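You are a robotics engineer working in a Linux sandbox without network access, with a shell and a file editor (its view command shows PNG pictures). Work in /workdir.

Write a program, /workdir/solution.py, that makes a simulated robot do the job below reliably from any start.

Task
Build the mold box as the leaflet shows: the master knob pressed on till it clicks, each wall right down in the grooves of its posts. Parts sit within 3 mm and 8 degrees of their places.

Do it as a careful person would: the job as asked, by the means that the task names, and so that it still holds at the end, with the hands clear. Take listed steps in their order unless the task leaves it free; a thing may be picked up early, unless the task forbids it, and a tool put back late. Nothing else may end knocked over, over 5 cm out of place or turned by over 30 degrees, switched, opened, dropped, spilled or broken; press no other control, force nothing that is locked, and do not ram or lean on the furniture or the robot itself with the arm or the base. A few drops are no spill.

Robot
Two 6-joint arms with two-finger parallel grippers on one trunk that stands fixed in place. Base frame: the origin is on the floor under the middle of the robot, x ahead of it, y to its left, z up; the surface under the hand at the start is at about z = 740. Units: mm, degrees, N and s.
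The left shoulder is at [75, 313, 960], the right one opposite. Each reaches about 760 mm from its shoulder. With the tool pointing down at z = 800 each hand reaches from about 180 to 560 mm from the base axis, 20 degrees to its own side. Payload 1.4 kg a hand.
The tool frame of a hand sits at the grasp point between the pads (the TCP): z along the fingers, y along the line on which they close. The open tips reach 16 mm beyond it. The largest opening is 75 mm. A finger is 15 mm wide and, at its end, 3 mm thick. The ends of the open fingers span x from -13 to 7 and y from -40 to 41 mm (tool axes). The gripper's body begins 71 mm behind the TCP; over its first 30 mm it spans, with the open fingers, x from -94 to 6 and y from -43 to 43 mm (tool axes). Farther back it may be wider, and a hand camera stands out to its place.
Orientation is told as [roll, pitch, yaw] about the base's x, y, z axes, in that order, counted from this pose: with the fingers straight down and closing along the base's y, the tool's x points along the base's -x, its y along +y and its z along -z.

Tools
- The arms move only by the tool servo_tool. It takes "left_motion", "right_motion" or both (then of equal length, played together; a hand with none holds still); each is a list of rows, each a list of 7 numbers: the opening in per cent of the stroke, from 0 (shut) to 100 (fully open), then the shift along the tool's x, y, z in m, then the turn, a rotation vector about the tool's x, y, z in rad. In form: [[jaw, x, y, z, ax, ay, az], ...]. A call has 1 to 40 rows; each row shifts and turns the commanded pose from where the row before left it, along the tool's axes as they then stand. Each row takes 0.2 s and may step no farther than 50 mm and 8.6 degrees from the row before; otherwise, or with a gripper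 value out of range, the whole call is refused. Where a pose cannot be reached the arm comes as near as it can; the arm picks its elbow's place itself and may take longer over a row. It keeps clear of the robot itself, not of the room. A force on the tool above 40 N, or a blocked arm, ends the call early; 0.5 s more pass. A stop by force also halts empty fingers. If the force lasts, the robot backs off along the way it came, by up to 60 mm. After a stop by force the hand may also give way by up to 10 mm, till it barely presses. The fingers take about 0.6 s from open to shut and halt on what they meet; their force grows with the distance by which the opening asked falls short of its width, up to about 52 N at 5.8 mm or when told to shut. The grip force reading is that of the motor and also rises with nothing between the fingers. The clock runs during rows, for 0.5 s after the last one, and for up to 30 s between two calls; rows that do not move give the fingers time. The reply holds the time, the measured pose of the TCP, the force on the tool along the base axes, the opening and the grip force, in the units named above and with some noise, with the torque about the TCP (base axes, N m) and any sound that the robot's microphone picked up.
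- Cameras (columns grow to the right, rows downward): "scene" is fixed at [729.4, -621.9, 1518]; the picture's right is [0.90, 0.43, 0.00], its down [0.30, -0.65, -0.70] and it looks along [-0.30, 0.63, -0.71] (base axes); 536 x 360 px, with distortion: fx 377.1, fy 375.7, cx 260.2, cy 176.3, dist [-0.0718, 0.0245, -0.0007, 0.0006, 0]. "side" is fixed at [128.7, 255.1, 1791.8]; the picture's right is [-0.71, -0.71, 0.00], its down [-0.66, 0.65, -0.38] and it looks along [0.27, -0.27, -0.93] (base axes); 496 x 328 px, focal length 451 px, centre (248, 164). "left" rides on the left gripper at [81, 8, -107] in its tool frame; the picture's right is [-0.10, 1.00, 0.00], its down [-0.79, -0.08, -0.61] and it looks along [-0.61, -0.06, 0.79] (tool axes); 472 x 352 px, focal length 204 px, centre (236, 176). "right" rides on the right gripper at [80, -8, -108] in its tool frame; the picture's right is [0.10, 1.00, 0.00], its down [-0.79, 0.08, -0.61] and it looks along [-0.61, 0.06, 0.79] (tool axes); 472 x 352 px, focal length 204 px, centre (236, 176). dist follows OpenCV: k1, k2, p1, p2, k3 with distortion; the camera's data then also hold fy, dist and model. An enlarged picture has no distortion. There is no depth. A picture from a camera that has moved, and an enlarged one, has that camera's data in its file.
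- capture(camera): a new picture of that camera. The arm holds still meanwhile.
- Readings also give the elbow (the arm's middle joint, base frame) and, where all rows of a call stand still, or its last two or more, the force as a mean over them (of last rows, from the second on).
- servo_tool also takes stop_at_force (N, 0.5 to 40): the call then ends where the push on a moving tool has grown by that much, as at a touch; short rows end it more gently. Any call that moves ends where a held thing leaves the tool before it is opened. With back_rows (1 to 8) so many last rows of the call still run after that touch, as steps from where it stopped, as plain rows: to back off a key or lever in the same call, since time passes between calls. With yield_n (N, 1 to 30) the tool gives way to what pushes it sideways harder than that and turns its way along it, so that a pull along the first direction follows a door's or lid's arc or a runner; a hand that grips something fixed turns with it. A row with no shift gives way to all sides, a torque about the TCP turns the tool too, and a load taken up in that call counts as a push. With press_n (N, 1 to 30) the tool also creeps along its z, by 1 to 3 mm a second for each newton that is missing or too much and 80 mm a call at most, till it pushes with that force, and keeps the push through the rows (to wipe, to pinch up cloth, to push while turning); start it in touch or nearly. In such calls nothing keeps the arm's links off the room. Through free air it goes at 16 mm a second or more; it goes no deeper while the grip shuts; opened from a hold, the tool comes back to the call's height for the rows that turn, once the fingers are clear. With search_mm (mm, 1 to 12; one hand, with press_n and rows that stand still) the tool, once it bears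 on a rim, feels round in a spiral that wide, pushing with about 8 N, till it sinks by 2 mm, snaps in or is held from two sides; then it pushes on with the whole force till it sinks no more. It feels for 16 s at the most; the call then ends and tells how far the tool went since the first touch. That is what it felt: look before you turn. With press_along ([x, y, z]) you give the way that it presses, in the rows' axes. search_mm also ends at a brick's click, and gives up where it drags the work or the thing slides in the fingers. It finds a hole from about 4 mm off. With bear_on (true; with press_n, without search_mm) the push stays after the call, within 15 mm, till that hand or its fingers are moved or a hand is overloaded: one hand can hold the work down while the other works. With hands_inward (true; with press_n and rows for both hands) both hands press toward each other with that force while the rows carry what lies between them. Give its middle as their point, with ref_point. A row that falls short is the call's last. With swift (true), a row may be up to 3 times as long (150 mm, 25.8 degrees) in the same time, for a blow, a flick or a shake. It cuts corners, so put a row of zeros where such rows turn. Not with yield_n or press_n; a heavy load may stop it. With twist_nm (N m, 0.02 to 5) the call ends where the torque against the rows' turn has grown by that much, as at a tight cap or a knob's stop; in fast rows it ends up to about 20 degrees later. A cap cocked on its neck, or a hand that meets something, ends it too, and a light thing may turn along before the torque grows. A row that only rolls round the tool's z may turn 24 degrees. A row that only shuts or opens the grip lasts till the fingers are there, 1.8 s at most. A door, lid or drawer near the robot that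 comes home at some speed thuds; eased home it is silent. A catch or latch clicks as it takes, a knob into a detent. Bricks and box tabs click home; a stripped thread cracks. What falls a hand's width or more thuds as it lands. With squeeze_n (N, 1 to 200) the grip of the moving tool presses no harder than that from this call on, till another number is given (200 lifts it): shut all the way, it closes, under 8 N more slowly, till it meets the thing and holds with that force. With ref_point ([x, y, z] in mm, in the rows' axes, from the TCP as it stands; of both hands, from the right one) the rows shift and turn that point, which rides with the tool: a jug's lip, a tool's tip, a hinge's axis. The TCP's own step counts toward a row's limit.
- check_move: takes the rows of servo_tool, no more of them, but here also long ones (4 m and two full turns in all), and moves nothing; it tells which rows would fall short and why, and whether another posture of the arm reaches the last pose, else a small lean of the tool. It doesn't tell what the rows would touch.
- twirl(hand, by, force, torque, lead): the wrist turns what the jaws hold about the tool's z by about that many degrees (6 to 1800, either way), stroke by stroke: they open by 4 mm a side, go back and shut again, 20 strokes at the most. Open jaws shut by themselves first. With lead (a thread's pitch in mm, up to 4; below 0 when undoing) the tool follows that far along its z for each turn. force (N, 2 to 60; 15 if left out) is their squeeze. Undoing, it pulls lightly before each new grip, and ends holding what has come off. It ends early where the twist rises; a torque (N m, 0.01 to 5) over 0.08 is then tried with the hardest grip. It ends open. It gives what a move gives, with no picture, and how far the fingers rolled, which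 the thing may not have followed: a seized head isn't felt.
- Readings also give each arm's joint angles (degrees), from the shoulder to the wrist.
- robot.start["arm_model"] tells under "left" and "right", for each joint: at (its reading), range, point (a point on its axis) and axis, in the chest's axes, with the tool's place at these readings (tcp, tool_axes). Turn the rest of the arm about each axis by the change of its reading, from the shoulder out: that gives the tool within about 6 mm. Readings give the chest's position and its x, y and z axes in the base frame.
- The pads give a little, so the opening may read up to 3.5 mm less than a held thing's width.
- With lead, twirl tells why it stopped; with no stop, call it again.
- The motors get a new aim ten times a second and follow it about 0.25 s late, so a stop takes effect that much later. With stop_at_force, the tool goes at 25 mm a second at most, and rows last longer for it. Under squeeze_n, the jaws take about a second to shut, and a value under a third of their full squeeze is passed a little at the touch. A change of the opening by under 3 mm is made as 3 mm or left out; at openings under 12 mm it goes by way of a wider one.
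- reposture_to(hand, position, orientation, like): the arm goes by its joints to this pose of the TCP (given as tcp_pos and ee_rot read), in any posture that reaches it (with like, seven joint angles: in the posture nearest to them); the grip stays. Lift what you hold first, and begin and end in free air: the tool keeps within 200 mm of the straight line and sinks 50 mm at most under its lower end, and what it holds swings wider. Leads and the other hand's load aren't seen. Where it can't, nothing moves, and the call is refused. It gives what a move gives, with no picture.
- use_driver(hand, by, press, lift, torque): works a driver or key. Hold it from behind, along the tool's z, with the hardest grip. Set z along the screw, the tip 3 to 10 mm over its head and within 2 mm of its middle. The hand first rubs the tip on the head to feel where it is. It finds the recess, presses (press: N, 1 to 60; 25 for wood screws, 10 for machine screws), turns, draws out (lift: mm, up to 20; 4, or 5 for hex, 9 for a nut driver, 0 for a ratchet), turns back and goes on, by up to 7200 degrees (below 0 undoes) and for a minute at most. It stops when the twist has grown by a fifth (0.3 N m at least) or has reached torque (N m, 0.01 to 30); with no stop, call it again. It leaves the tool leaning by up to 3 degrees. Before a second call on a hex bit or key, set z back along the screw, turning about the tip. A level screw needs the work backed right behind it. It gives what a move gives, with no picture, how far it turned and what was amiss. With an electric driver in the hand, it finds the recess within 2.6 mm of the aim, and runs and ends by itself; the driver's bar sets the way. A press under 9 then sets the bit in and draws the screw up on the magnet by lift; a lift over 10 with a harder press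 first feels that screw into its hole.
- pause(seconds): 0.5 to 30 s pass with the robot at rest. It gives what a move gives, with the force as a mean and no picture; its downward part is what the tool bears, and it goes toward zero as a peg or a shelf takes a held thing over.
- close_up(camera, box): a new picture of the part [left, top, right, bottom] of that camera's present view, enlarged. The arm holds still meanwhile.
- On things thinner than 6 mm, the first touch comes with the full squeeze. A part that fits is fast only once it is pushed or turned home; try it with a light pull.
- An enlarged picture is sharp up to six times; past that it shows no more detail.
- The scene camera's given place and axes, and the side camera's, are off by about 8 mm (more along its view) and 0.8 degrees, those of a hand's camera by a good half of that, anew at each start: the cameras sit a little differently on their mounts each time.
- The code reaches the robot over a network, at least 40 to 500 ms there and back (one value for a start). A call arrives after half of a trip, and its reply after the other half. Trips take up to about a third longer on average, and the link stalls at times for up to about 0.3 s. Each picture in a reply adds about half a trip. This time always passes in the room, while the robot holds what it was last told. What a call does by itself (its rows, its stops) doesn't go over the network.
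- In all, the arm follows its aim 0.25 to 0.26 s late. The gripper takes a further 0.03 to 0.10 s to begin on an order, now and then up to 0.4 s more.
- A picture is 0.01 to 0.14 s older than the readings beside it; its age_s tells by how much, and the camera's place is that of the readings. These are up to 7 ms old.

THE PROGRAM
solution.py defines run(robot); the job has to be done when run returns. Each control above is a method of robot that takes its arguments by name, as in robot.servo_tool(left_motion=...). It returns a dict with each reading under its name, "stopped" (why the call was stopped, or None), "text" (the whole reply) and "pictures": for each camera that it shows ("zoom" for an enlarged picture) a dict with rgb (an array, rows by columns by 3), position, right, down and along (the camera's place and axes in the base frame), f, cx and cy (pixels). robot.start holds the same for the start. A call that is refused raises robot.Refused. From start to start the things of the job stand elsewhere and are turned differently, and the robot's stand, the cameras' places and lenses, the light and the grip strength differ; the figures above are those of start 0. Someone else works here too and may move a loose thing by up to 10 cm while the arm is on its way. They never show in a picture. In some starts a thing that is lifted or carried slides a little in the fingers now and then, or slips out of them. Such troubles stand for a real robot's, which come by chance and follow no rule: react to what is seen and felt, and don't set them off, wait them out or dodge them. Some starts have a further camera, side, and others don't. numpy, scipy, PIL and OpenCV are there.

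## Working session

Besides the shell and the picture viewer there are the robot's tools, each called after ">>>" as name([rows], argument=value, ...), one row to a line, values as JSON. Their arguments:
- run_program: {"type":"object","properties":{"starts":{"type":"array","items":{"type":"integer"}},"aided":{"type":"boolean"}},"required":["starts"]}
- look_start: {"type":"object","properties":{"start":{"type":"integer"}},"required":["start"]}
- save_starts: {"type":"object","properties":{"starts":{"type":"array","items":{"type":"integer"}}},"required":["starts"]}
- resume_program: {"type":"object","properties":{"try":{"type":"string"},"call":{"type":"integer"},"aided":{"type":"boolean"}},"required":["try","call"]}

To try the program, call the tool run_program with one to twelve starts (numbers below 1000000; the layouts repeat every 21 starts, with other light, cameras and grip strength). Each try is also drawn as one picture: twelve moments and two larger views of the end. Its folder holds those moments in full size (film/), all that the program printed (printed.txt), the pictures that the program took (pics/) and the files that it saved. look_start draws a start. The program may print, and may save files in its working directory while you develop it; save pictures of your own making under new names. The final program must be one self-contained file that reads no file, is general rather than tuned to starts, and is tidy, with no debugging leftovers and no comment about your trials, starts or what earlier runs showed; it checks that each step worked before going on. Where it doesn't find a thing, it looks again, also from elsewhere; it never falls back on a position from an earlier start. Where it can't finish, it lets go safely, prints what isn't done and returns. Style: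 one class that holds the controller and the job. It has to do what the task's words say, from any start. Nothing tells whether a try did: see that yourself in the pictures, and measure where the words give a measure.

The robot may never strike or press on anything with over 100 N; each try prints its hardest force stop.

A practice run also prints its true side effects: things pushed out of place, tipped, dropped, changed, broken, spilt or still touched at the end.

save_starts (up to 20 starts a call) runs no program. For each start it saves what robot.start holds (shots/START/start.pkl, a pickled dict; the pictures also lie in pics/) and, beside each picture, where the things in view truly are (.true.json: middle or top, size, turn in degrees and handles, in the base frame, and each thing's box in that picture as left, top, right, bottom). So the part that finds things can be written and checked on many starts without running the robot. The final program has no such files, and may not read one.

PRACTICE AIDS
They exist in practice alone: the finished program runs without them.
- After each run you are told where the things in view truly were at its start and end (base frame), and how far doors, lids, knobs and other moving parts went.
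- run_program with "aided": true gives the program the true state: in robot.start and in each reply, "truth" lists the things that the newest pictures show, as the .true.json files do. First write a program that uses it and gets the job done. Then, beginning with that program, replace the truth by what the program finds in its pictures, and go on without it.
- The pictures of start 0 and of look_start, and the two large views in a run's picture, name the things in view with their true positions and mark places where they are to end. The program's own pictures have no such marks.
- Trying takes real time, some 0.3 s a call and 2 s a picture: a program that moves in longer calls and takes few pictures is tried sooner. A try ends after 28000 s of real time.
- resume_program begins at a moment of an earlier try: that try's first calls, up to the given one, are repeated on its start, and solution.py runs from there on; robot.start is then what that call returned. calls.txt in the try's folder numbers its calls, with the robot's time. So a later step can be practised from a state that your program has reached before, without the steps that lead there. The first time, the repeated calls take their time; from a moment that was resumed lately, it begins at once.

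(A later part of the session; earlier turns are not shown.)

```bash
cd /workdir && cat src/a_geom.py src/b_arm.py src/e_control.py
```

```text
from collections import namedtuple
from dataclasses import dataclass
from itertools import product
from types import SimpleNamespace

import cv2
import numpy as np
from scipy.optimize import linear_sum_assignment
from scipy.spatial import ConvexHull
from scipy.spatial.transform import Rotation

# ---------------------------------------------------------------------------
# Rigid motions. A pose is a 4 x 4 matrix; lengths are in mm.
# ---------------------------------------------------------------------------

UP = np.array([0.0, 0.0, 1.0])
TOOL_DOWN = np.diag([-1.0, 1.0, -1.0])


def rotation(vector):
    return cv2.Rodrigues(np.asarray(vector, float))[0]


def rotation_vector(matrix):
    return Rotation.from_matrix(matrix).as_rotvec()


def pose_of(position=(0, 0, 0), matrix=None):
    pose = np.eye(4)
    pose[:3, 3] = position
    if matrix is not None:
        pose[:3, :3] = matrix
    return pose


def upright(position, yaw=0.0):
    return pose_of(position, rotation(UP * np.radians(yaw)))


def inverse(pose):
    return pose_of(-pose[:3, :3].T @ pose[:3, 3], pose[:3, :3].T)


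def apply(pose, points):
    return np.asarray(points, float) @ pose[:3, :3].T + pose[:3, 3]


def shifted(pose, shift):
    return pose_of(pose[:3, 3] + shift, pose[:3, :3])


def nudged(pose, step):
    """The pose shifted by step[:3] and turned about its own origin by step[3:]."""
    return pose_of(pose[:3, 3] + step[:3], rotation(step[3:]) @ pose[:3, :3])


def difference(pose, origin):
    """The step that nudges origin into pose."""
    turn = rotation_vector(pose[:3, :3] @ origin[:3, :3].T)
    return np.r_[pose[:3, 3] - origin[:3, 3], turn]


def gap(pose, other):
    """How far two poses are apart, in mm and in degrees."""
    step = difference(pose, other)
    return np.linalg.norm(step[:3]), np.degrees(np.linalg.norm(step[3:]))


def yaw_of(pose):
    return np.degrees(np.arctan2(pose[1, 0], pose[0, 0]))


def lean_of(pose):
    return np.degrees(np.arccos(np.clip(pose[2, 2], -1, 1)))


def wrapped(angle, period=360.0):
    return (angle + period / 2) % period - period / 2


def tool_axes(yaw, tilt):
    """Fingers down, turned by yaw, and with their tips swung forward by tilt."""
    return rotation(UP * np.radians(yaw)) @ rotation([0, -np.radians(tilt), 0]) @ TOOL_DOWN


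# ---------------------------------------------------------------------------
# Shapes. An edge is its two ends and the normals of its two faces; a solid is
# a convex body given by its planes.
# ---------------------------------------------------------------------------

Shape = namedtuple("Shape", "edges solids")
PLANES = 14


def solid(points):
    planes = np.unique(np.round(ConvexHull(points).equations, 4), axis=0)
    return np.vstack([planes, np.tile([0, 0, 0, -1e3], (PLANES - len(planes), 1))])[None]


def rectangle(x0, x1, y0, y1):
    return np.array([[x0, y0], [x1, y0], [x1, y1], [x0, y1]], float)


def square(half):
    return rectangle(-half, half, -half, half)


def circle(radius, count):
    angles = (np.arange(count) + 0.5) * 2 * np.pi / count
    return radius * np.c_[np.cos(angles), np.sin(angles)]


def ring(outline, z):
    return np.c_[outline, np.full(len(outline), float(z))]


def loft_edges(rings):
    """The edges of a body skinned over rings that run anticlockwise, bottom first."""
    rings = np.array(rings)
    ahead = np.roll(rings, -1, axis=1)
    sides = np.cross(ahead[:-1] - rings[:-1], rings[1:] - rings[:-1])
    sides /= np.linalg.norm(sides, axis=2, keepdims=True)
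    cap = np.broadcast_to(UP, sides[:1].shape)
    faces = np.concatenate([-cap, sides, cap])
    level = np.stack([rings, ahead, faces[:-1], faces[1:]], axis=2)
    rising = np.stack([rings[:-1], rings[1:], sides, np.roll(sides, 1, axis=1)], axis=2)
    return np.concatenate([level.reshape(-1, 4, 3), rising.reshape(-1, 4, 3)])


def loft(*rings):
    return Shape(loft_edges(rings), solid(np.vstack(rings)))


def box(x0, x1, y0, y1, z0, z1):
    outline = rectangle(x0, x1, y0, y1)
    return loft(ring(outline, z0), ring(outline, z1))


def lathe(*profile):
    """A round body from (radius, z) pairs, bottom first."""
    edges = loft_edges([ring(circle(radius, 32), z) for radius, z in profile])
    core = [ring(circle(radius - 0.1, 12), z) for radius, z in (profile[0], profile[-1])]
    return Shape(edges, solid(np.vstack(core)))


def joined(shapes):
    shapes = list(shapes)
    return Shape(np.concatenate([np.zeros((0, 4, 3))] + [s.edges for s in shapes]),
                 np.concatenate([np.zeros((0, PLANES, 4))] + [s.solids for s in shapes]))


def placed(shape, pose):
    edges = shape.edges @ pose[:3, :3].T
    edges[:, :2] += pose[:3, 3]
    normals = shape.solids[..., :3] @ pose[:3, :3].T
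    offsets = shape.solids[..., 3] - normals @ pose[:3, 3]
    return Shape(edges, np.concatenate([normals, offsets[..., None]], axis=2))


def hidden(points, eye, solids):
    """Which of the points lie in or behind one of the solids, seen from eye."""
    covered = np.zeros(len(points), bool)
    for planes in solids:
        start = planes[:, :3] @ eye + planes[:, 3] + 0.05
        rate = (points - eye) @ planes[:, :3].T + 1e-12
        crossing = -start / rate
        enters = np.where(rate < 0, crossing, 0).max(axis=1)
        leaves = np.where(rate > 0, crossing, 1).min(axis=1)
        covered |= np.maximum(enters, 0) < np.minimum(leaves, 1)
    return covered


def clearances(points, solids):
    """For each point, a lower bound on its distance from the nearest of the solids."""
    heights = solids[..., :3] @ points.T + solids[..., 3:]
    return heights.max(axis=1).min(axis=0)


NOTHING = joined([])

# ---------------------------------------------------------------------------
# An arm. Its six angles turn about z, y, y, y, x and z of its root, and are
# zero with the upper arm upright and the fingers straight down.
# ---------------------------------------------------------------------------

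JOINT_AXES = np.eye(3)[[2, 1, 1, 1, 0, 2]]
JOINT_POINTS = np.array([[0, 0, 0], [20, 0, 0], [20, 0, 264], [265, 0, 324],
                         [265, 0, 250], [265, 0, 250]], float)
TOOL_AT_ZERO = pose_of((221, 0, 83.7), TOOL_DOWN)
WRIST_IN_TOOL = apply(inverse(TOOL_AT_ZERO), JOINT_POINTS[5])
JOINT_LIMITS = np.radians([[-140, -87, -68, -177, -87, -117], [140, 117, 84, -3, 87, 117]])
STRAIGHT_ELBOW, EASY_STRETCH = np.radians([-76.2, -50.0])
LINK_WEIGHTS = np.array([12.0, 10.0, 13.0])


def forward(root, angles):
    """The tool's pose, and a point on each joint's axis with its direction."""
    pose, points, axes = root, [], []
    for point, axis, angle in zip(JOINT_POINTS, JOINT_AXES, angles):
        points.append(apply(pose, point))
        axes.append(pose[:3, :3] @ axis)
        turn = rotation(axis * angle)
        pose = pose @ pose_of(point - turn @ point, turn)
    return pose @ TOOL_AT_ZERO, np.array(points), np.array(axes)


def backward(root, poses):
    """The angles for each of the tool poses; out of reach, the arm is stretched."""
    local = inverse(root) @ poses
    wrist = local[..., :3, :3] @ WRIST_IN_TOOL + local[..., :3, 3]
    swing = np.arctan2(wrist[..., 1], wrist[..., 0])
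    cos, sin = np.cos(swing)[..., None], np.sin(swing)[..., None]
    x, y, z = np.moveaxis(local[..., :3, :3] @ TOOL_DOWN, -2, 0)
    x, y = cos * x + sin * y, cos * y - sin * x
    pitch = np.arctan2(x[..., 2], z[..., 2])
    roll = np.arcsin(np.clip(-y[..., 2], -1, 1))
    spin = np.arctan2(y[..., 0], y[..., 1])
    upper, fore, drop = np.diff(JOINT_POINTS[1:5], axis=0)
    out = np.hypot(wrist[..., 0], wrist[..., 1]) - JOINT_POINTS[1, 0] - drop[2] * np.sin(pitch)
    high = wrist[..., 2] - drop[2] * np.cos(pitch)
    a, b = np.linalg.norm(upper), np.linalg.norm(fore)
    bend = np.arccos(np.clip((out ** 2 + high ** 2 - a * a - b * b) / (2 * a * b), -1, 1))
    shoulder = np.arctan2(out, high) - np.arctan2(b * np.sin(bend), a + b * np.cos(bend))
    elbow = bend - np.arctan2(fore[0], fore[2])
    return np.stack([swing, shoulder, elbow, pitch - shoulder - elbow, roll, spin], axis=-1)


def leeway(angles):
    """How far, in degrees, the joints are from the nearest of their limits."""
    return np.degrees(np.minimum(angles - JOINT_LIMITS[0], JOINT_LIMITS[1] - angles).min(axis=-1))


def limited(angles, stretch=JOINT_LIMITS[0, 2]):
    """The angles within their limits; an arm that may stretch no farther points the same way."""
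    excess = max(stretch - angles[2], 0)
    return np.clip(angles + excess * np.array([0, -0.49, 1, -0.51, 0, 0]), *JOINT_LIMITS)


def elbow_rows(first, last):
    """How many rows a move between two sets of angles needs: a stretched arm must go gently."""
    bends = np.degrees(np.maximum([first[2], last[2]], JOINT_LIMITS[0, 2]) - STRAIGHT_ELBOW)
    return 18.0 ** 2 * abs(1 / bends[0] - 1 / bends[1])


def gravity_torques(root, angles):
    """Roughly what the links' weight puts on each joint, in N m."""
    tool, points, axes = forward(root, angles)
    middles = (points[1:4] + np.array([points[2], points[3], tool[:3, 3]])) / 2
    torques = np.cross(middles[None] - points[:, None], -UP) * LINK_WEIGHTS[:, None] / 1000
    carried = np.arange(3) >= np.minimum(np.arange(6) - 1, 2)[:, None]
    return np.einsum("jl,jlk,jk->j", carried, torques, axes)


# ---------------------------------------------------------------------------
# The controller and the job.
# ---------------------------------------------------------------------------

# An arm's errors: six joint offsets, six sags per N m, and a nudge of its camera about the TCP.
ERROR_MEAN = np.r_[np.zeros(6), np.radians([0, 0, 0.2, 0.1, 0.3, 0]), np.zeros(6)]
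ERROR_SPREAD = np.r_[np.radians([2.5] * 6 + [0.01, 0.1, 0.1, 0.2, 0.3, 0.1]), [0.7] * 3,
                     np.radians([0.5] * 3)]
MODEL_SPREAD = np.r_[[0.3] * 3, np.radians([0.08] * 3)]
BACKLASH = np.radians(0.1)
DEAD_BAND = np.radians([0.2, 0.45, 0.55, 0.5, 0.27, 0.3])
STIFFNESS = np.array([80.0, 80.0, 80.0, 10.0, 10.0, 10.0])
USUAL_TORQUES = np.array([0, 9.0, 5.0, 0.5, 0, 0])

ROW_DECIMALS = 4
PATIENCE = 6
SEATED = 2.0
STAND_OFF = 50.0
PICK_SPARE, RELEASE_SPARE = 18.0, 12.0
REGRASP_COST = 3.0


@dataclass(eq=False)
class Thing:
    kind: Kind
    pose: np.ndarray
    on: object


# Where a held part goes next, how it is tipped there, and what each grasp costs from there on.
Goal = namedtuple("Goal", "seat lean costs")


class Setback(Exception):
    """A step did not work."""


class MoldBox:
    """Builds the mold box with two soft arms, by what their hand cameras see."""

    def __init__(self, robot):
        self.robot, self.reply = robot, robot.start
        self.arms = [self.new_arm("right", -1), self.new_arm("left", 1)]
        self.plate = None
        self.things = []
        self.sightings = []
        self.misses = []
        self.unchecked = []
        self.snapped = False
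        self.inspected = False

    def new_arm(self, name, side):
        start = self.robot.start
        chest = pose_of(start["chest position"], np.array(start["chest axes"]).T)
        x, y, _ = start["arm_model"][name]["point"][0]
        picture = start["pictures"][name]
        arm = SimpleNamespace(name=name, side=side, root=upright(apply(chest, (x, y, 0))),
                              errors=ERROR_MEAN.copy(), lead=np.zeros(6), jaw=FULL_OPENING,
                              held=None, hold=None, grasp=None, site=None, lean=np.eye(4),
                              learnt=False, astray=False)
        arm.aim = self.reading(arm)
        arm.mount = inverse(arm.aim) @ camera_pose(picture)
        arm.grey = np.full(3, 100.0)
        arm.frame = view_of(picture, arm.mount, arm.grey)
        return arm

    # -- Where a hand is ----------------------------------------------------

    def reading(self, arm):
        """The tool's pose as the motors tell it."""
        turn = Rotation.from_euler("xyz", self.reply[arm.name + "_ee_rot"], degrees=True)
        return pose_of(self.reply[arm.name + "_tcp_pos"], turn.as_matrix() @ TOOL_DOWN)

    def opening(self, arm):
        return self.reply[arm.name + "_gripper_width"]

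    def joint_errors(self, arm, angles):
        return arm.errors[:6] + arm.errors[6:12] * gravity_torques(arm.root, angles)

    def tool(self, arm, reading=None):
        """The tool's true pose at a reading, by default the latest."""
        angles = backward(arm.root, self.reading(arm) if reading is None else reading)
        return forward(arm.root, angles + self.joint_errors(arm, angles))[0]

    def angles_for(self, arm, pose):
        """The motors' angles that put the tool at a true pose."""
        true = backward(arm.root, pose)
        return true - self.joint_errors(arm, true - arm.errors[:6])

    def reading_for(self, arm, pose):
        return forward(arm.root, self.angles_for(arm, pose))[0]

    def mount(self, arm):
        """The camera's true pose on the tool."""
        return nudged(np.eye(4), arm.errors[12:]) @ arm.mount

    def calibrate(self):
        """Fits both arms' errors and the plate's place to all sightings of the plate."""
        size = len(ERROR_MEAN)
        for _ in range(3):
            information = np.diag(np.r_[ERROR_SPREAD, ERROR_SPREAD, 100, 100, 1] ** -2.0)
            pull = information @ np.r_[np.concatenate([ERROR_MEAN - arm.errors
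                                                       for arm in self.arms]), 0, 0, 0]
            for seen in self.sightings:
                arm = self.arms[seen.arm]
                tool, points, axes = forward(
                    arm.root, seen.angles + arm.errors[:6] + arm.errors[6:12] * seen.torques)
                plate = tool @ self.mount(arm) @ seen.plate
                miss = difference(self.plate.pose, plate)
                joints = np.c_[np.cross(axes, plate[:3, 3] - points), axes].T
                own = tool[:3, :3].T
                shifts = np.c_[own, np.zeros((3, 3))].T
                turns = np.c_[np.cross(own, plate[:3, 3] - tool[:3, 3]), own].T
                rates = np.zeros((6, len(pull)))
                rates[:, seen.arm * size:][:, :size] = np.c_[joints, joints * seen.torques,
                                                             shifts, turns]
                rates[[0, 1, 5], [-3, -2, -1]] = -1
                weight = np.linalg.inv(seen.noise + np.outer(joints[:, 0], joints[:, 0])
                                       * BACKLASH ** 2)
                information += rates.T @ weight @ rates
                pull += rates.T @ weight @ miss
            step = np.linalg.solve(information, pull)
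            for index, arm in enumerate(self.arms):
                arm.errors = arm.errors + step[index * size:][:size]
            self.plate.pose = nudged(self.plate.pose, np.r_[step[-3:-1], 0, 0, 0, step[-1]])

    # -- Moving -------------------------------------------------------------

    def send(self, arm, aims):
        """Plays one row for each aim, or more where the step is long."""
        rows, ends = [], []
        for aim in aims:
            for end in self.line(arm, aim, 48.0, 8.0):
                step = inverse(arm.aim) @ end
                row = np.round(np.r_[step[:3, 3] / 1000, rotation_vector(step[:3, :3])], ROW_DECIMALS)
                rows.append([100 * arm.jaw / FULL_OPENING] + row.tolist())
                arm.aim = arm.aim @ pose_of(1000 * row[:3], rotation(row[3:]))
                ends.append(arm.aim)
        for first in range(0, len(rows), 40):
            arm.aim = ends[first:first + 40][-1]
            self.reply = self.robot.servo_tool(**{arm.name + "_motion": rows[first:first + 40]})
            self.snapped |= any(sound in self.reply["text"] for sound in ("snap", "click"))
            log("send", arm.name, len(rows), difference(self.reading(arm), arm.aim)[:3], self.reply[arm.name + "_contact_force"], self.reply["stopped"], level=1)  # DBG
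            if remarks(self.reply): log("remark", remarks(self.reply))  # DBG
            if self.reply["stopped"]:
                arm.aim, arm.astray = self.reading(arm), True
                raise Setback(f"the {arm.name} arm was {self.reply['stopped']}")

    def restate_aim(self, arm):
        """In free air, makes sure of the commanded pose, which a stop leaves in doubt."""
        aim = shifted(self.reading(arm), UP * 8)
        turn = Rotation.from_matrix(aim[:3, :3] @ TOOL_DOWN).as_euler("xyz", degrees=True)
        try:
            self.reply = self.robot.reposture_to(
                hand=arm.name, position=aim[:3, 3].tolist(), orientation=turn.tolist(),
                like=self.reply[arm.name + "_joint angles"])
        except self.robot.Refused as e:
            log("REFUSED", e)  # DBG
            return
        arm.aim, arm.astray = aim, False

    def line(self, arm, aim, pace=20.0, turn=5.0):
        """Aims along a straight line to an aim, at most pace mm apart."""
        step = difference(aim, arm.aim)
        gentle = elbow_rows(*backward(arm.root, np.array([arm.aim, aim])))
        count = int(max(gentle, *(gap(aim, arm.aim) / np.array([pace, turn])))) + 1
        return [nudged(arm.aim, step * share) for share in np.linspace(0, 1, count + 1)[1:]]

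    def set_jaw(self, arm, opening):
        arm.jaw = float(np.clip(opening, 0, FULL_OPENING))
        self.send(arm, [arm.aim] * 3)

    def obstacles(self, *without):
        """The things that no hand holds, but for those named."""
        without += tuple(arm.held for arm in self.arms)
        return [(thing.kind, self.place_of(thing)) for thing in self.things if thing not in without]

    def solids(self, *without):
        return joined(placed(kind.shape, pose) for kind, pose in self.obstacles(*without)).solids

    def other(self, arm):
        return self.arms[1 - self.arms.index(arm)]

    def limbs(self, arm, tool):
        """An arm's hand, forearm and upper arm as obstacles, with its tool at a pose."""
        joints = forward(arm.root, backward(arm.root, tool))[1]
        links = [pose_of(first, Rotation.align_vectors([last - first], [UP])[0].as_matrix())
                 for first, last in zip(joints[1:3], joints[2:4])]
        return [(HAND, tool)] + [(LINK, link) for link in links]

    def place_of(self, thing):
        return self.place_of(thing.on) @ thing.pose if thing.on else thing.pose

    def clearance(self, points, poses, obstacles, enough=16.0):
        """For each pose of the points, how near they come to the table or an obstacle."""
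        x, y, z = np.float32(np.swapaxes(poses[:, :3], 0, 1)) @ np.float32(ring(points, 1).T)
        nearest = np.minimum(z.min(axis=1) - TABLE, enough)
        for kind, pose in obstacles:
            corners = self.around(kind, pose, enough)
            low, high = corners.min(axis=0), corners.max(axis=0) + UP * PEG_HEIGHT * (kind is PLATE)
            close = np.nonzero((z < high[2]) & (x > low[0]) & (x < high[0])
                               & (y > low[1]) & (y < high[1]))
            local = apply(inverse(pose), np.c_[x[close], y[close], z[close]])
            np.minimum.at(nearest, close[0], clearances(local, kind.shape.solids))
        return nearest

    def route(self, arm, stops):
        """True poses and aims along a way through the stops, by the joints."""
        angles = np.array([limited(self.angles_for(arm, stop), EASY_STRETCH) for stop in stops])
        path = []
        for first, last in zip(angles[:-1], angles[1:]):
            way = [forward(arm.root, between)[0] for between in np.linspace(first, last, 9)]
            longest = np.max([gap(*pair) for pair in zip(way[1:], way)], axis=0)
            count = int(8 * max(longest / [30.0, 6.0])) + 1
            path += list(np.linspace(first, last, count + 1)[1:])
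        aims = [forward(arm.root, between)[0] for between in path]
        return np.array([self.tool(arm, aim) for aim in aims]), aims

    def travel(self, arm, goal):
        """Takes the hand, with what it holds, over everything to a pose in free air."""
        self.park(self.other(arm))
        self.fly(arm, goal)

    def way(self, arm, goal):
        """The aims of a free way to a pose, or None."""
        if leeway(self.angles_for(arm, goal)) < -2:
            return None
        start = self.tool(arm, arm.aim)
        points = np.vstack(hand_points(max(arm.jaw, self.opening(arm))))
        if arm.held:
            points = np.vstack([points, apply(arm.hold, lattice(arm.held.kind.low,
                                                                arm.held.kind.high, 12))])
        obstacles = self.obstacles() + self.limbs(self.other(arm), self.tool(self.other(arm)))
        margin = min(15.0, self.clearance(points, np.array([start, goal]), obstacles).min() - 1)
        ready = pose_of((380, 180 * arm.side, 960), tool_axes(0, 15))
        for detour, lift in product(([], [ready]), (0, 25, 50, 90, 140)):
            level = max(start[2, 3], goal[2, 3]) + lift
            high = [shifted(pose, UP * (min(level - pose[2, 3], 40 + lift))) for pose in (start, goal)]
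            poses, aims = self.route(arm, [start, high[0], *detour, high[1], goal])
            if self.clearance(points, poses, obstacles).min() >= margin:
                return aims + aims[-1:]
        return None

    def fly(self, arm, goal):
        if arm.astray:
            self.restate_aim(arm)
        aims = self.way(arm, goal)
        if aims is None:
            raise Setback(f"there is no free way for the {arm.name} hand")
        self.send(arm, aims)

    def park(self, arm):
        aside = pose_of((280, 450 * arm.side, 980), tool_axes(0, 5))
        if gap(self.tool(arm), aside)[0] > 50:
            self.fly(arm, aside)
```

```bash
cd /workdir && cat src/c_vision.py src/d_models.py
```

```text
# ---------------------------------------------------------------------------
# Pictures: colours, projecting, and fitting a shape's edges to them.
# ---------------------------------------------------------------------------

View = namedtuple("View", "tones pose f centre")
Fit = namedtuple("Fit", "pose information support count")


def camera_pose(picture):
    axes = np.c_[picture["right"], picture["down"], picture["along"]]
    return pose_of(picture["position"], Rotation.from_matrix(axes).as_matrix())


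def view_of(picture, pose, grey):
    """A picture with its camera's pose, smoothed and scaled so that grey reads 100."""
    tones = cv2.GaussianBlur(picture["rgb"].astype(np.float32), (0, 0), 0.7)
    centre = np.array([picture["cx"], picture["cy"]]) - 0.5
    return View(tones * np.float32(100 / grey), pose, picture["f"], centre)


def tint_of(view, colour):
    """From 0 to 1, how well each pixel has the colour."""
    red, green, blue = np.moveaxis(view.tones / (view.tones.sum(2, keepdims=True) + 30), 2, 0)
    if colour == "blue":
        level = (blue - red - 0.08) / 0.16
    elif colour == "red":
        level = (red - green - 0.17) / 0.12
    elif colour == "wood":
        level = np.minimum((green - blue - 0.03) / 0.06, (0.27 - red + green) / 0.06)
    elif colour == "green":
        level = (green - red - 0.01) / 0.04
    elif colour == "white":
        level = (view.tones.min(axis=2) - 125) / 50
    else:
        level = (110 - view.tones.mean(axis=2)) / 90
    return np.clip(level, 0, 1)


def project(view, points):
    local = apply(inverse(view.pose), points)
    return view.f * local[..., :2] / np.maximum(local[..., 2:], 1e-3) + view.centre


def in_frame(view, pixels, border=0.0):
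    size = np.array(view.tones.shape[1::-1]) - 1
    return ((pixels >= border) & (pixels <= size - border)).all(axis=-1)


def sample(image, pixels):
    flat = pixels.reshape(len(pixels), -1, 2).astype(np.float32)
    values = [cv2.remap(image, flat[first:first + 30000], None, cv2.INTER_LINEAR,
                        borderMode=cv2.BORDER_REPLICATE) for first in range(0, len(flat), 30000)]
    return np.concatenate(values).reshape(pixels.shape[:-1] + image.shape[2:])


def edge_points(view, shape, screens, spacing=5.0):
    """Points on the visible creases and outlines of a shape.

    Returns the points, their pixels, the edges' normals in the picture (on an
    outline they point away from the shape) and which points are on an outline.
    """
    eye = view.pose[:3, 3]
    first, last, one, two = shape.edges.transpose(1, 0, 2)
    front_one, front_two = (np.sum(face * (eye - first), axis=1) > 0 for face in (one, two))
    outline = front_one != front_two
    crease = front_one & front_two & (np.sum(one * two, axis=1) < 0.5)
    ahead = np.minimum((first - eye) @ view.pose[:3, 2], (last - eye) @ view.pose[:3, 2]) > 15
    run = project(view, last) - project(view, first)
    length = np.linalg.norm(run, axis=1)
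    counts = np.clip(np.round(length / spacing), 1, 120).astype(int)
    counts *= (outline | crease) & ahead & (length > 0.7)
    edge = np.repeat(np.arange(len(counts)), counts)
    share = (np.arange(len(edge)) - (np.cumsum(counts) - counts)[edge] + 0.5) / counts[edge]
    points = first[edge] + share[:, None] * (last - first)[edge]
    pixels = project(view, points)
    keep = in_frame(view, pixels, 4)
    keep[keep] = ~hidden(points[keep], eye, np.concatenate([shape.solids, screens.solids]))
    edge, points, pixels = edge[keep], points[keep], pixels[keep]
    normals = run[edge][:, ::-1] * [1, -1] / length[edge, None]
    outward = project(view, points + 0.1 * (one + two)[edge]) - pixels
    normals *= np.where(np.sum(outward * normals, axis=1) < 0, -1, 1)[:, None]
    return points, pixels, normals, outline[edge]


def edge_offsets(image, pixels, normals, span):
    """For each pixel, how far along its normal the likeliest edge lies, and how clear it is.

    In an image of tones any step in colour is an edge; in a tint, only a fall.
    """
    steps = np.arange(-np.ceil(span) - 2, np.ceil(span) + 2.1, 0.5)
    tangents = normals[:, ::-1] * [1, -1]
    line = pixels[:, None] + steps[:, None] * normals[:, None]
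    profile = sum(sample(image, line + side * tangents[:, None]) for side in range(-2, 3)) / 5
    if image.ndim == 3:
        slope = np.linalg.norm(profile[:, 2:] - profile[:, :-2], axis=2)
        contrast = slope[:, 1:-1] / (profile[:, 2:-2].mean(axis=2) + 30)
    else:
        slope = np.maximum(profile[:, :-2] - profile[:, 2:], 0)
        contrast = slope[:, 1:-1] / 2
    before, here, after = slope[:, :-2], slope[:, 1:-1], slope[:, 2:]
    peak = (here >= before) & (here > after) & (contrast > 0.03)
    places = steps[2:-2]
    merit = peak * np.sqrt(np.minimum(contrast, 0.4)) * np.exp(-(places / span) ** 2)
    rows, best = np.arange(len(pixels)), merit.argmax(axis=1)
    a, b, c = before[rows, best], here[rows, best], after[rows, best]
    offsets = places[best] + 0.25 * (a - c) / np.minimum(a - 2 * b + c, -1e-6)
    clear = np.where(merit[rows, best] > 0, np.minimum(contrast[rows, best] / 0.1, 1), 0)
    return np.where(clear > 0, offsets, span), clear


def edge_rates(view, points, normals, origin):
    """How fast each edge point moves along its normal, in pixels, as its shape is nudged."""
    local = apply(inverse(view.pose), points)
    depth = local[:, 2:]
    along = -np.sum(normals * local[:, :2], axis=1, keepdims=True) / depth
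    rates = (np.c_[normals, along] * view.f / depth) @ view.pose[:3, :3].T
    return np.c_[rates, np.cross(points - origin, rates)]


def fit_shape(views, shape, pose, belief, screens=NOTHING, spans=(5, 3, 2, 1.5), colour=None):
    """The pose at which the shape's edges lie on those in the views.

    belief is the expected pose with its information matrix, screens are things
    that may stand in front of the shape, and spans are how many pixels each
    round searches. With a colour, only the outline of that tint is fitted.
    """
    images = [tint_of(view, colour) if colour else view.tones for view in views]
    fit = Fit(pose, np.zeros((6, 6)), 0.0, 0)
    for span in spans:
        found = []
        for view, image in zip(views, images):
            points, pixels, normals, outline = edge_points(view, placed(shape, pose), screens)
            used = outline | (colour is None)
            if used.any():
                found.append((edge_rates(view, points[used], normals[used], pose[:3, 3]),
                              *edge_offsets(image, pixels[used], normals[used], span)))
        if not found:
            return Fit(pose, np.zeros((6, 6)), 0.0, 0)
        rates, offsets, clear = map(np.concatenate, zip(*found))
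        pull, step = belief[1] @ difference(belief[0], pose), np.zeros(6)
        for scale in span * np.array([1.0, 0.7, 0.5, 0.35, 0.3, 0.3]):
            misses = offsets - rates @ step
            weights = clear / (1 + (misses / scale) ** 2) ** 2 / max(1.0, span / 2) ** 2
            information = (rates.T * weights) @ rates
            step = np.linalg.solve(information + belief[1], rates.T @ (weights * offsets) + pull)
        pose = nudged(pose, step)
        agree = (np.abs(offsets - rates @ step) < max(1.0, span / 2)) & (clear > 0)
        fit = Fit(pose, information, agree.mean(), len(agree))
    return fit


def believed(pose, mm, degrees):
    """A belief that something lies at pose, give or take so much along and about each axis."""
    sigma = np.r_[np.broadcast_to(mm, 3), np.radians(np.broadcast_to(degrees, 3))]
    return pose, np.diag(sigma ** -2.0)


def slide_to_match(view, shape, pose, colour, reach, screens=NOTHING):
    """The shift across the view, of up to reach pixels, that lays a shape's outline on a tint's."""
    points, pixels, normals, outline = edge_points(view, placed(shape, pose), screens)
    if outline.sum() < 5:
        return np.zeros(3)
    stride = max(1.0, reach / 15)
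    every = max(1, outline.sum() // 80)
    pixels, normals = pixels[outline][::every], normals[outline][::every]
    soft = cv2.GaussianBlur(tint_of(view, colour), (0, 0), stride)
    steps = np.arange(-reach, reach + 0.1, stride)
    shifts = np.stack(np.meshgrid(steps, steps), axis=-1).reshape(-1, 2)
    grid, across = pixels[:, None] + shifts, 1.5 * stride * normals[:, None]
    score = (sample(soft, grid - across) - sample(soft, grid + across)).mean(axis=0)
    best = np.argmax(score * (1 - 0.15 * np.sum(shifts ** 2, axis=1) / reach ** 2))
    depth = (points.mean(axis=0) - view.pose[:3, 3]) @ view.pose[:3, 2]
    return view.pose[:3, :2] @ shifts[best] * depth / view.f


def merit_of(fit):
    return (fit.support - 0.5) * fit.count


def best_fit(view, kind, guesses, mm, degrees, screens, reach):
    """The best fit of a thing from any of the guesses, each up to reach pixels off."""
    rough = []
    for guess, shape in product(guesses, kind.outlines):
        belief = believed(guess, mm, degrees)
        pose = shifted(guess, slide_to_match(view, shape, guess, kind.colour, reach, screens))
        rough.append((fit_shape([view], shape, pose, belief, screens, (12, 8, 5, 3), kind.colour),
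                      belief))
    least = max(fit.support for fit, _ in rough) - 0.2
    return max((fit_shape([view], kind.shape, fit.pose, belief, screens, (4, 3, 2, 1.5))
                for fit, belief in rough if fit.support >= least), key=merit_of)


def sweep(view, tint, kind, places, rests, screens):
    """The likeliest pose of a thing, on one of the places and in one of the rests, with its score."""
    soft = cv2.blur(tint, (7, 7))
    best = (0.0, None)
    for rest in rests:
        core, rim = (apply(rest, points) for points in kind.probes)
        pixels = project(view, places + core.mean(axis=0))
        likely = places[in_frame(view, pixels) & (sample(soft, pixels) > 0.2)]
        likely = likely[~hidden(likely + core.mean(axis=0), view.pose[:3, 3], screens.solids)]
        if len(likely):
            inner, outer = project(view, likely[:, None] + core), project(view, likely[:, None] + rim)
            score = ((sample(tint, inner) * in_frame(view, inner)).mean(axis=1)
                     - sample(tint, outer).mean(axis=1))
            if score.max() > best[0]:
                best = (score.max(), shifted(rest, likely[score.argmax()]))
    return best


def blank(view, tint, points):
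    """Clears the tint where the body that the points span is seen."""
    if (apply(inverse(view.pose), points)[:, 2] > 10).all():
        cv2.fillConvexPoly(tint, cv2.convexHull(np.int32(np.round(project(view, points)))), 0)


def shown_share(view, kind, pose, screens, slack=0.0):
    """How much of a thing's colour shows within slack mm of where it should; None if out of sight."""
    points = apply(pose, kind.probes[0])
    pixels = project(view, points)
    open_to_view = (in_frame(view, pixels) & ((points - view.pose[:3, 3]) @ view.pose[:3, 2] > 20)
                    & ~hidden(points, view.pose[:3, 3], screens.solids))
    if open_to_view.mean() < 0.5:
        return None
    size = 2 * int(slack * view.f / gap(view.pose, pose)[0]) + 1
    tint = cv2.dilate(tint_of(view, kind.colour), np.ones((size, size), np.uint8))
    return sample(tint, pixels[open_to_view]).mean()


def table_grid(step, far):
    x, y = np.meshgrid(np.arange(240, far, step), np.arange(-620, 620, step))
    return np.c_[x.ravel(), y.ravel(), np.full(x.size, TABLE)]


def by_notches(view, pose, screens):
    """A post's pose, turned so that its grooves lie where its top is notched; None if unsure."""
    marks = np.array([[(x, y + dy, POST_HEIGHT) for x in (8, 9, 10) for dy in (-0.8, 0, 0.8)]
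                      for y in (0, -6, 6)])
    turns = [pose @ upright((0, 0, 0), turn) for turn in (0, 90, 180, 270)]
    eye, contrasts = view.pose[:3, 3], []
    if apply(inverse(pose), eye)[2] < POST_HEIGHT + 0.15 * gap(view.pose, pose)[0]:
        return None
    for turned in turns:
        points = apply(turned, marks)
        pixels = project(view, points)
        notch, *flanks = sample(view.tones, pixels).mean(axis=1)
        contrast = min(np.linalg.norm(notch - flank) / np.linalg.norm(flank) for flank in flanks)
        seen = in_frame(view, pixels).all() and not hidden(points[:, 4], eye, screens.solids).any()
        contrasts.append(min(contrast, 0.3) if seen else 0.15)
    pairs = contrasts + np.roll(contrasts, -1)
    log("notches", np.array(contrasts), level=1)  # DBG
    return turns[pairs.argmax()] if np.diff(np.sort(pairs))[-1] > 0.1 else None


# ---------------------------------------------------------------------------
# The things of the job and the hand. A thing's origin is the middle of its
# foot; the plate's is the middle of its top.
# ---------------------------------------------------------------------------

TABLE = 740.0
PLATE_HEIGHT = 11.8
PEG_X, PEG_Y, PEG_HEIGHT, PIN_HEIGHT = 40.0, 52.0, 16.5, 10.5
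POST_HEIGHT = 50.0
SLOT_FLOOR, HOLDER_HEIGHT = 4.0, 16.0


@dataclass(eq=False)
class Kind:
    name: str
    shape: Shape
    colour: str
    low: np.ndarray
    high: np.ndarray
    outlines: list
    probes: tuple


def kind_of(name, shape, colour, size, bottom=0.0, lit_part=None, probes=None):
    """A kind of thing.

    In the shade its colour may show on the lit part alone. The probes are
    points that have its colour, and points around it that do not.
    """
    half = np.array(size) / 2
    middle = UP * (bottom + half[2])
    if probes is None:
        grid = np.array(list(product((-1, -0.5, 0, 0.5, 1), repeat=3)))
        core = middle + 0.6 * half * np.array(list(product((-1, 0, 1), repeat=3)))
        probes = (core[clearances(core, shape.solids) < 0],
                  middle + grid[(np.abs(grid) == 1).sum(axis=1) >= 2] * (1.05 * half + 8))
    return Kind(name, shape, colour, middle - half, middle + half,
                [shape, lit_part] if lit_part else [shape], probes)


def plate_shape():
    peg = loft(ring(square(3.5), 0), ring(square(3.5), PEG_HEIGHT - 1.8),
               ring(square(2.3), PEG_HEIGHT))
    pin = lathe((3.7, 0), (3.7, PIN_HEIGHT - 1.5), (2.6, PIN_HEIGHT))
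    tabs = [box(-12, 12, y, y + 22, 1.2 - PLATE_HEIGHT, 5 - PLATE_HEIGHT) for y in (74, -96)]
    pegs = [placed(peg, pose_of((x, y, 0))) for x in (PEG_X, -PEG_X) for y in (PEG_Y, -PEG_Y)]
    return joined([box(-62, 62, -74, 74, 1.2 - PLATE_HEIGHT, 0), pin] + tabs + pegs)


def post_shape(half=11.0, groove=2.5, back=6.5):
    """A post has grooves in its +x and +y faces."""
    outline = np.array([[-half, -half], [half, -half], [half, -groove], [back, -groove],
                        [back, groove], [half, groove], [half, half], [groove, half],
                        [groove, back], [-groove, back], [-groove, half], [-half, half]])
    pieces = [(-half, back, -half, back), (-half, half, -half, -groove),
              (-half, -groove, -half, half), (groove, half, groove, half)]
    return Shape(loft_edges([ring(outline, 0), ring(outline, POST_HEIGHT)]),
                 joined(box(*piece, 0, POST_HEIGHT) for piece in pieces).solids)


def wall_shape(half):
    """A wall tapers towards its lower and its upper edge."""
    full, edge = rectangle(-half, half, -2, 2), rectangle(2 - half, half - 2, -0.9, 0.9)
    return loft(ring(edge, 0), ring(full, 3), ring(full, 47), ring(edge, 50))


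def knob_shape():
    """The knob's head has eight flats, the first of them towards +x."""
    corners = np.radians(np.add.outer(np.arange(0, 360, 45), [-17.8, 17.8]).ravel())
    outline = 21.05 * np.c_[np.cos(corners), np.sin(corners)]
    head = Shape(loft_edges([ring(outline, 11.1), ring(outline, 24.8)]),
                 lathe((20.1, 11.1), (20.1, 24.8)).solids)
    rings = [ring(circle(20.5 * np.cos(angle), 32), 26.1 + 4 * np.sin(angle))
             for angle in np.radians([0, 15, 30, 45, 60, 72, 84])]
    dome = Shape(loft_edges(rings)[32:], solid(np.vstack([ring(circle(19.5, 12), 26.1), 30.1 * UP])))
    return joined([lathe((11.05, 0), (11.05, 11.1)), head, dome])


def leaflet_kind(half=210.0, depth=96.5, ridge=38.0, top=265.0):
    """The leaflet faces -x and leans back; it is known by its foot."""
    shape = loft(ring(rectangle(-depth, depth, -half, half), 0),
                 ring(rectangle(ridge, ridge + 1, -half, half), top))
    along = np.linspace(12 - half, half - 12, 9)
    face = [(z * (depth + ridge) / top - depth, y, z) for y in along for z in (12, 30)]
    table = [(-depth - 15, y, 0) for y in along]
    table += [(x - depth, y, 0) for x in (5, 15, 25, 35) for y in (half + 30, -half - 30)]
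    return kind_of("leaflet", shape, "white", (2 * depth, 2 * half, top),
                   probes=(np.array(face), np.array(table)))


PLATE = kind_of("plate", plate_shape(), "white", (124, 148, PLATE_HEIGHT), -PLATE_HEIGHT,
                lit_part=box(-62, 62, -74, 74, -0.2, 0))
LEAFLET = leaflet_kind()
HOLDER = kind_of("holder", box(-56, 56, -82, 82, 0, HOLDER_HEIGHT), "wood",
                 (112, 164, HOLDER_HEIGHT))
KNOB = kind_of("knob", knob_shape(), "red", (41, 41, 30))
POST = kind_of("post", post_shape(), "blue", (22, 22, POST_HEIGHT))
LONG_WALL = kind_of("long wall", wall_shape(45), "green", (90, 4, 50))
SHORT_WALL = kind_of("short wall", wall_shape(33), "green", (66, 4, 50))
WALLS = (LONG_WALL, SHORT_WALL)
COUNTS = {LEAFLET: 1, HOLDER: 1, KNOB: 1, POST: 4, LONG_WALL: 2, SHORT_WALL: 2}
SEARCH_YAWS = {HOLDER: range(0, 180, 15), POST: range(0, 360, 15), KNOB: range(0, 45, 15)}
SLOTS = ((-66, LONG_WALL), (-22, SHORT_WALL), (22, LONG_WALL), (66, SHORT_WALL))

# The places on the plate, in the order of building: the poses that will do, and how high
# over the plate a part's foot first meets what it goes onto or into.
Site = namedtuple("Site", "kind poses entry")


def site(kind, x, y, yaws, entry):
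    return Site(kind, np.array([upright((x, y, 0), yaw) for yaw in yaws]), entry)


STEPS = (
    [site(KNOB, 0, 0, range(0, 360, 30), PIN_HEIGHT - 1.5)],
    [site(POST, PEG_X, -PEG_Y, [90], PEG_HEIGHT), site(POST, PEG_X, PEG_Y, [180], PEG_HEIGHT)],
    [site(POST, -PEG_X, -PEG_Y, [0], PEG_HEIGHT), site(POST, -PEG_X, PEG_Y, [270], PEG_HEIGHT)],
    [site(LONG_WALL, PEG_X, 0, [90, 270], POST_HEIGHT)],
    [site(LONG_WALL, -PEG_X, 0, [90, 270], POST_HEIGHT)],
    [site(SHORT_WALL, 0, y, [0, 180], POST_HEIGHT) for y in (PEG_Y, -PEG_Y)],
)

# A grasp is the tool's pose on a part, the part's width there, and what speaks against it.
Grasps = namedtuple("Grasps", "poses widths drawbacks")


def grasps_of(width, yaws, spots, tilts=range(-20, 66, 5)):
    """Each spot is the TCP's distance back from the part's middle, its height and a drawback."""
    rows = [(upright((0, 0, 0), yaw) @ pose_of((-back, 0, z), tool_axes(0, tilt)), width, drawback)
            for yaw, (back, z, drawback), tilt in product(yaws, spots, tilts)]
    return Grasps(*map(np.array, zip(*rows)))


WALL_SPOTS = ((0, 38, 0.0), (10, 38, 0.3), (-10, 38, 0.5), (20, 40, 1.0), (0, 46, 2.0), (12, 47, 2.5))
GRASPS = {
    KNOB: grasps_of(40.5, range(0, 360, 15), ((2, 23, 0.0), (8, 26, 1.0)), range(10, 56, 5)),
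    POST: grasps_of(22.0, range(0, 360, 90), ((0, 38, 0.0), (7, 44, 1.0), (10, 50, 3.0))),
    LONG_WALL: grasps_of(4.0, (0, 180), WALL_SPOTS),
    SHORT_WALL: grasps_of(4.0, (0, 180), WALL_SPOTS),
}

# A wall has play: where the hand reaches no other way, it may be tipped a little in its slot, or
# as it enters its grooves. Each way to tip it comes with a drawback.
LEANS = [(pose_of(matrix=rotation([np.radians(angle), 0, 0])), drawback) for angle, drawback in
         ((0, 0), (3, 4), (-3, 4), (6, 7), (-6, 7), (9, 11), (-9, 11))]
TIPPED_DEPTH = 12.0
FINGERTIP = 16.0


def squared(hold, kind):
    """A part's pose in the tool, set square and midway between the pads."""
    across = hold[1, :3] * [1, 1, 0] if kind is KNOB else np.round(hold[1, :3])
    turn = Rotation.align_vectors([[0, 1, 0]], [hold[:3, :3] @ across])[0].as_matrix()
    hold = pose_of(matrix=turn) @ hold
    return shifted(hold, [0, -apply(hold, (kind.low + kind.high) / 2)[1], 0])


def believed_held(pose, tool, kind):
    """A belief in a held part's pose, which the pads fix in three ways out of six."""
    rates = np.eye(6)
    rates[:3, 3:] = np.cross(np.eye(3), tool[:3, 3] - pose[:3, 3]).T
    rates = np.kron(np.eye(2), tool[:3, :3].T) @ rates
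    degrees = 3.0 if kind is KNOB else (1.0, 4.0, 1.0)
    return pose, rates.T @ believed(pose, (3.0, 0.7, 3.0), degrees)[1] @ rates


FULL_OPENING = 75.0
FINGER_RINGS = ((-68, -94, 4.0, 27.0), (-45, -60.8, 3.07, 19.6), (-6.7, -24.2, 0.08, 4.75),
                (16, -6.6, 0.0, 1.87))


def finger_rings(opening, side):
    """A finger's cross-sections from its root to its tip, in the tool's frame."""
    return [ring(rectangle(back, 7, *sorted(side * (opening / 2 + np.array([inner, outer])))), z)
            for z, back, inner, outer in FINGER_RINGS]


def hand_shape(opening):
    """The gripper; only the fingers' ends are known well enough to have edges."""
    fingers = [finger_rings(opening, side) for side in (1, -1)]
    edges = np.concatenate([loft_edges(rings[1:]) for rings in fingers])
    pieces = [loft(*rings[at:at + 2]) for rings in fingers for at in range(3)]
    return Shape(edges[edges[:, :2, 2].max(axis=1) > -40],
                 joined(pieces + [box(-94, 9, -50, 50, -170, -62)]).solids)


HAND = kind_of("hand", joined([box(-94, 9, -62, 62, -240, -62), box(-60, 9, -45, 45, -62, 16),
                               box(9, 102, -28, 28, -135, -92)]), "dark", (204, 124, 256), -240,
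               probes=())
LINK = kind_of("link", box(-55, 55, -55, 55, -40, 300), "dark", (110, 110, 340), -40, probes=())


def lattice(low, high, step):
    """Points on the faces of a box."""
    axes = [np.linspace(a, b, int(np.ceil((b - a) / step)) + 1) for a, b in zip(low, high)]
    points = np.array(list(product(*axes)))
    return points[((points == low) | (points == high)).any(axis=1)]


def hand_points(opening):
    """Points over the fingers, and over the rest of the hand with its camera."""
    fingers = []
    for side in (1, -1):
        rings = np.array(finger_rings(opening, side))
        for first, last, count in zip(rings[:-1], rings[1:], (2, 5, 5)):
            for section in np.linspace(first, last, count + 1)[1:]:
                across = int(np.ptp(section[:, 0]) / 10) + 2
                fingers += [np.linspace(section[0], section[1], across),
                            np.linspace(section[3], section[2], across)]
    body = [lattice((-94, -62, -105), (9, 62, -68), 22), lattice((-85, -42, -210), (0, 42, -125), 45),
            lattice((62, -28, -135), (102, 28, -92), 22), lattice((15, -8, -125), (60, 8, -100), 25)]
    return np.vstack(fingers), np.vstack(body)
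```

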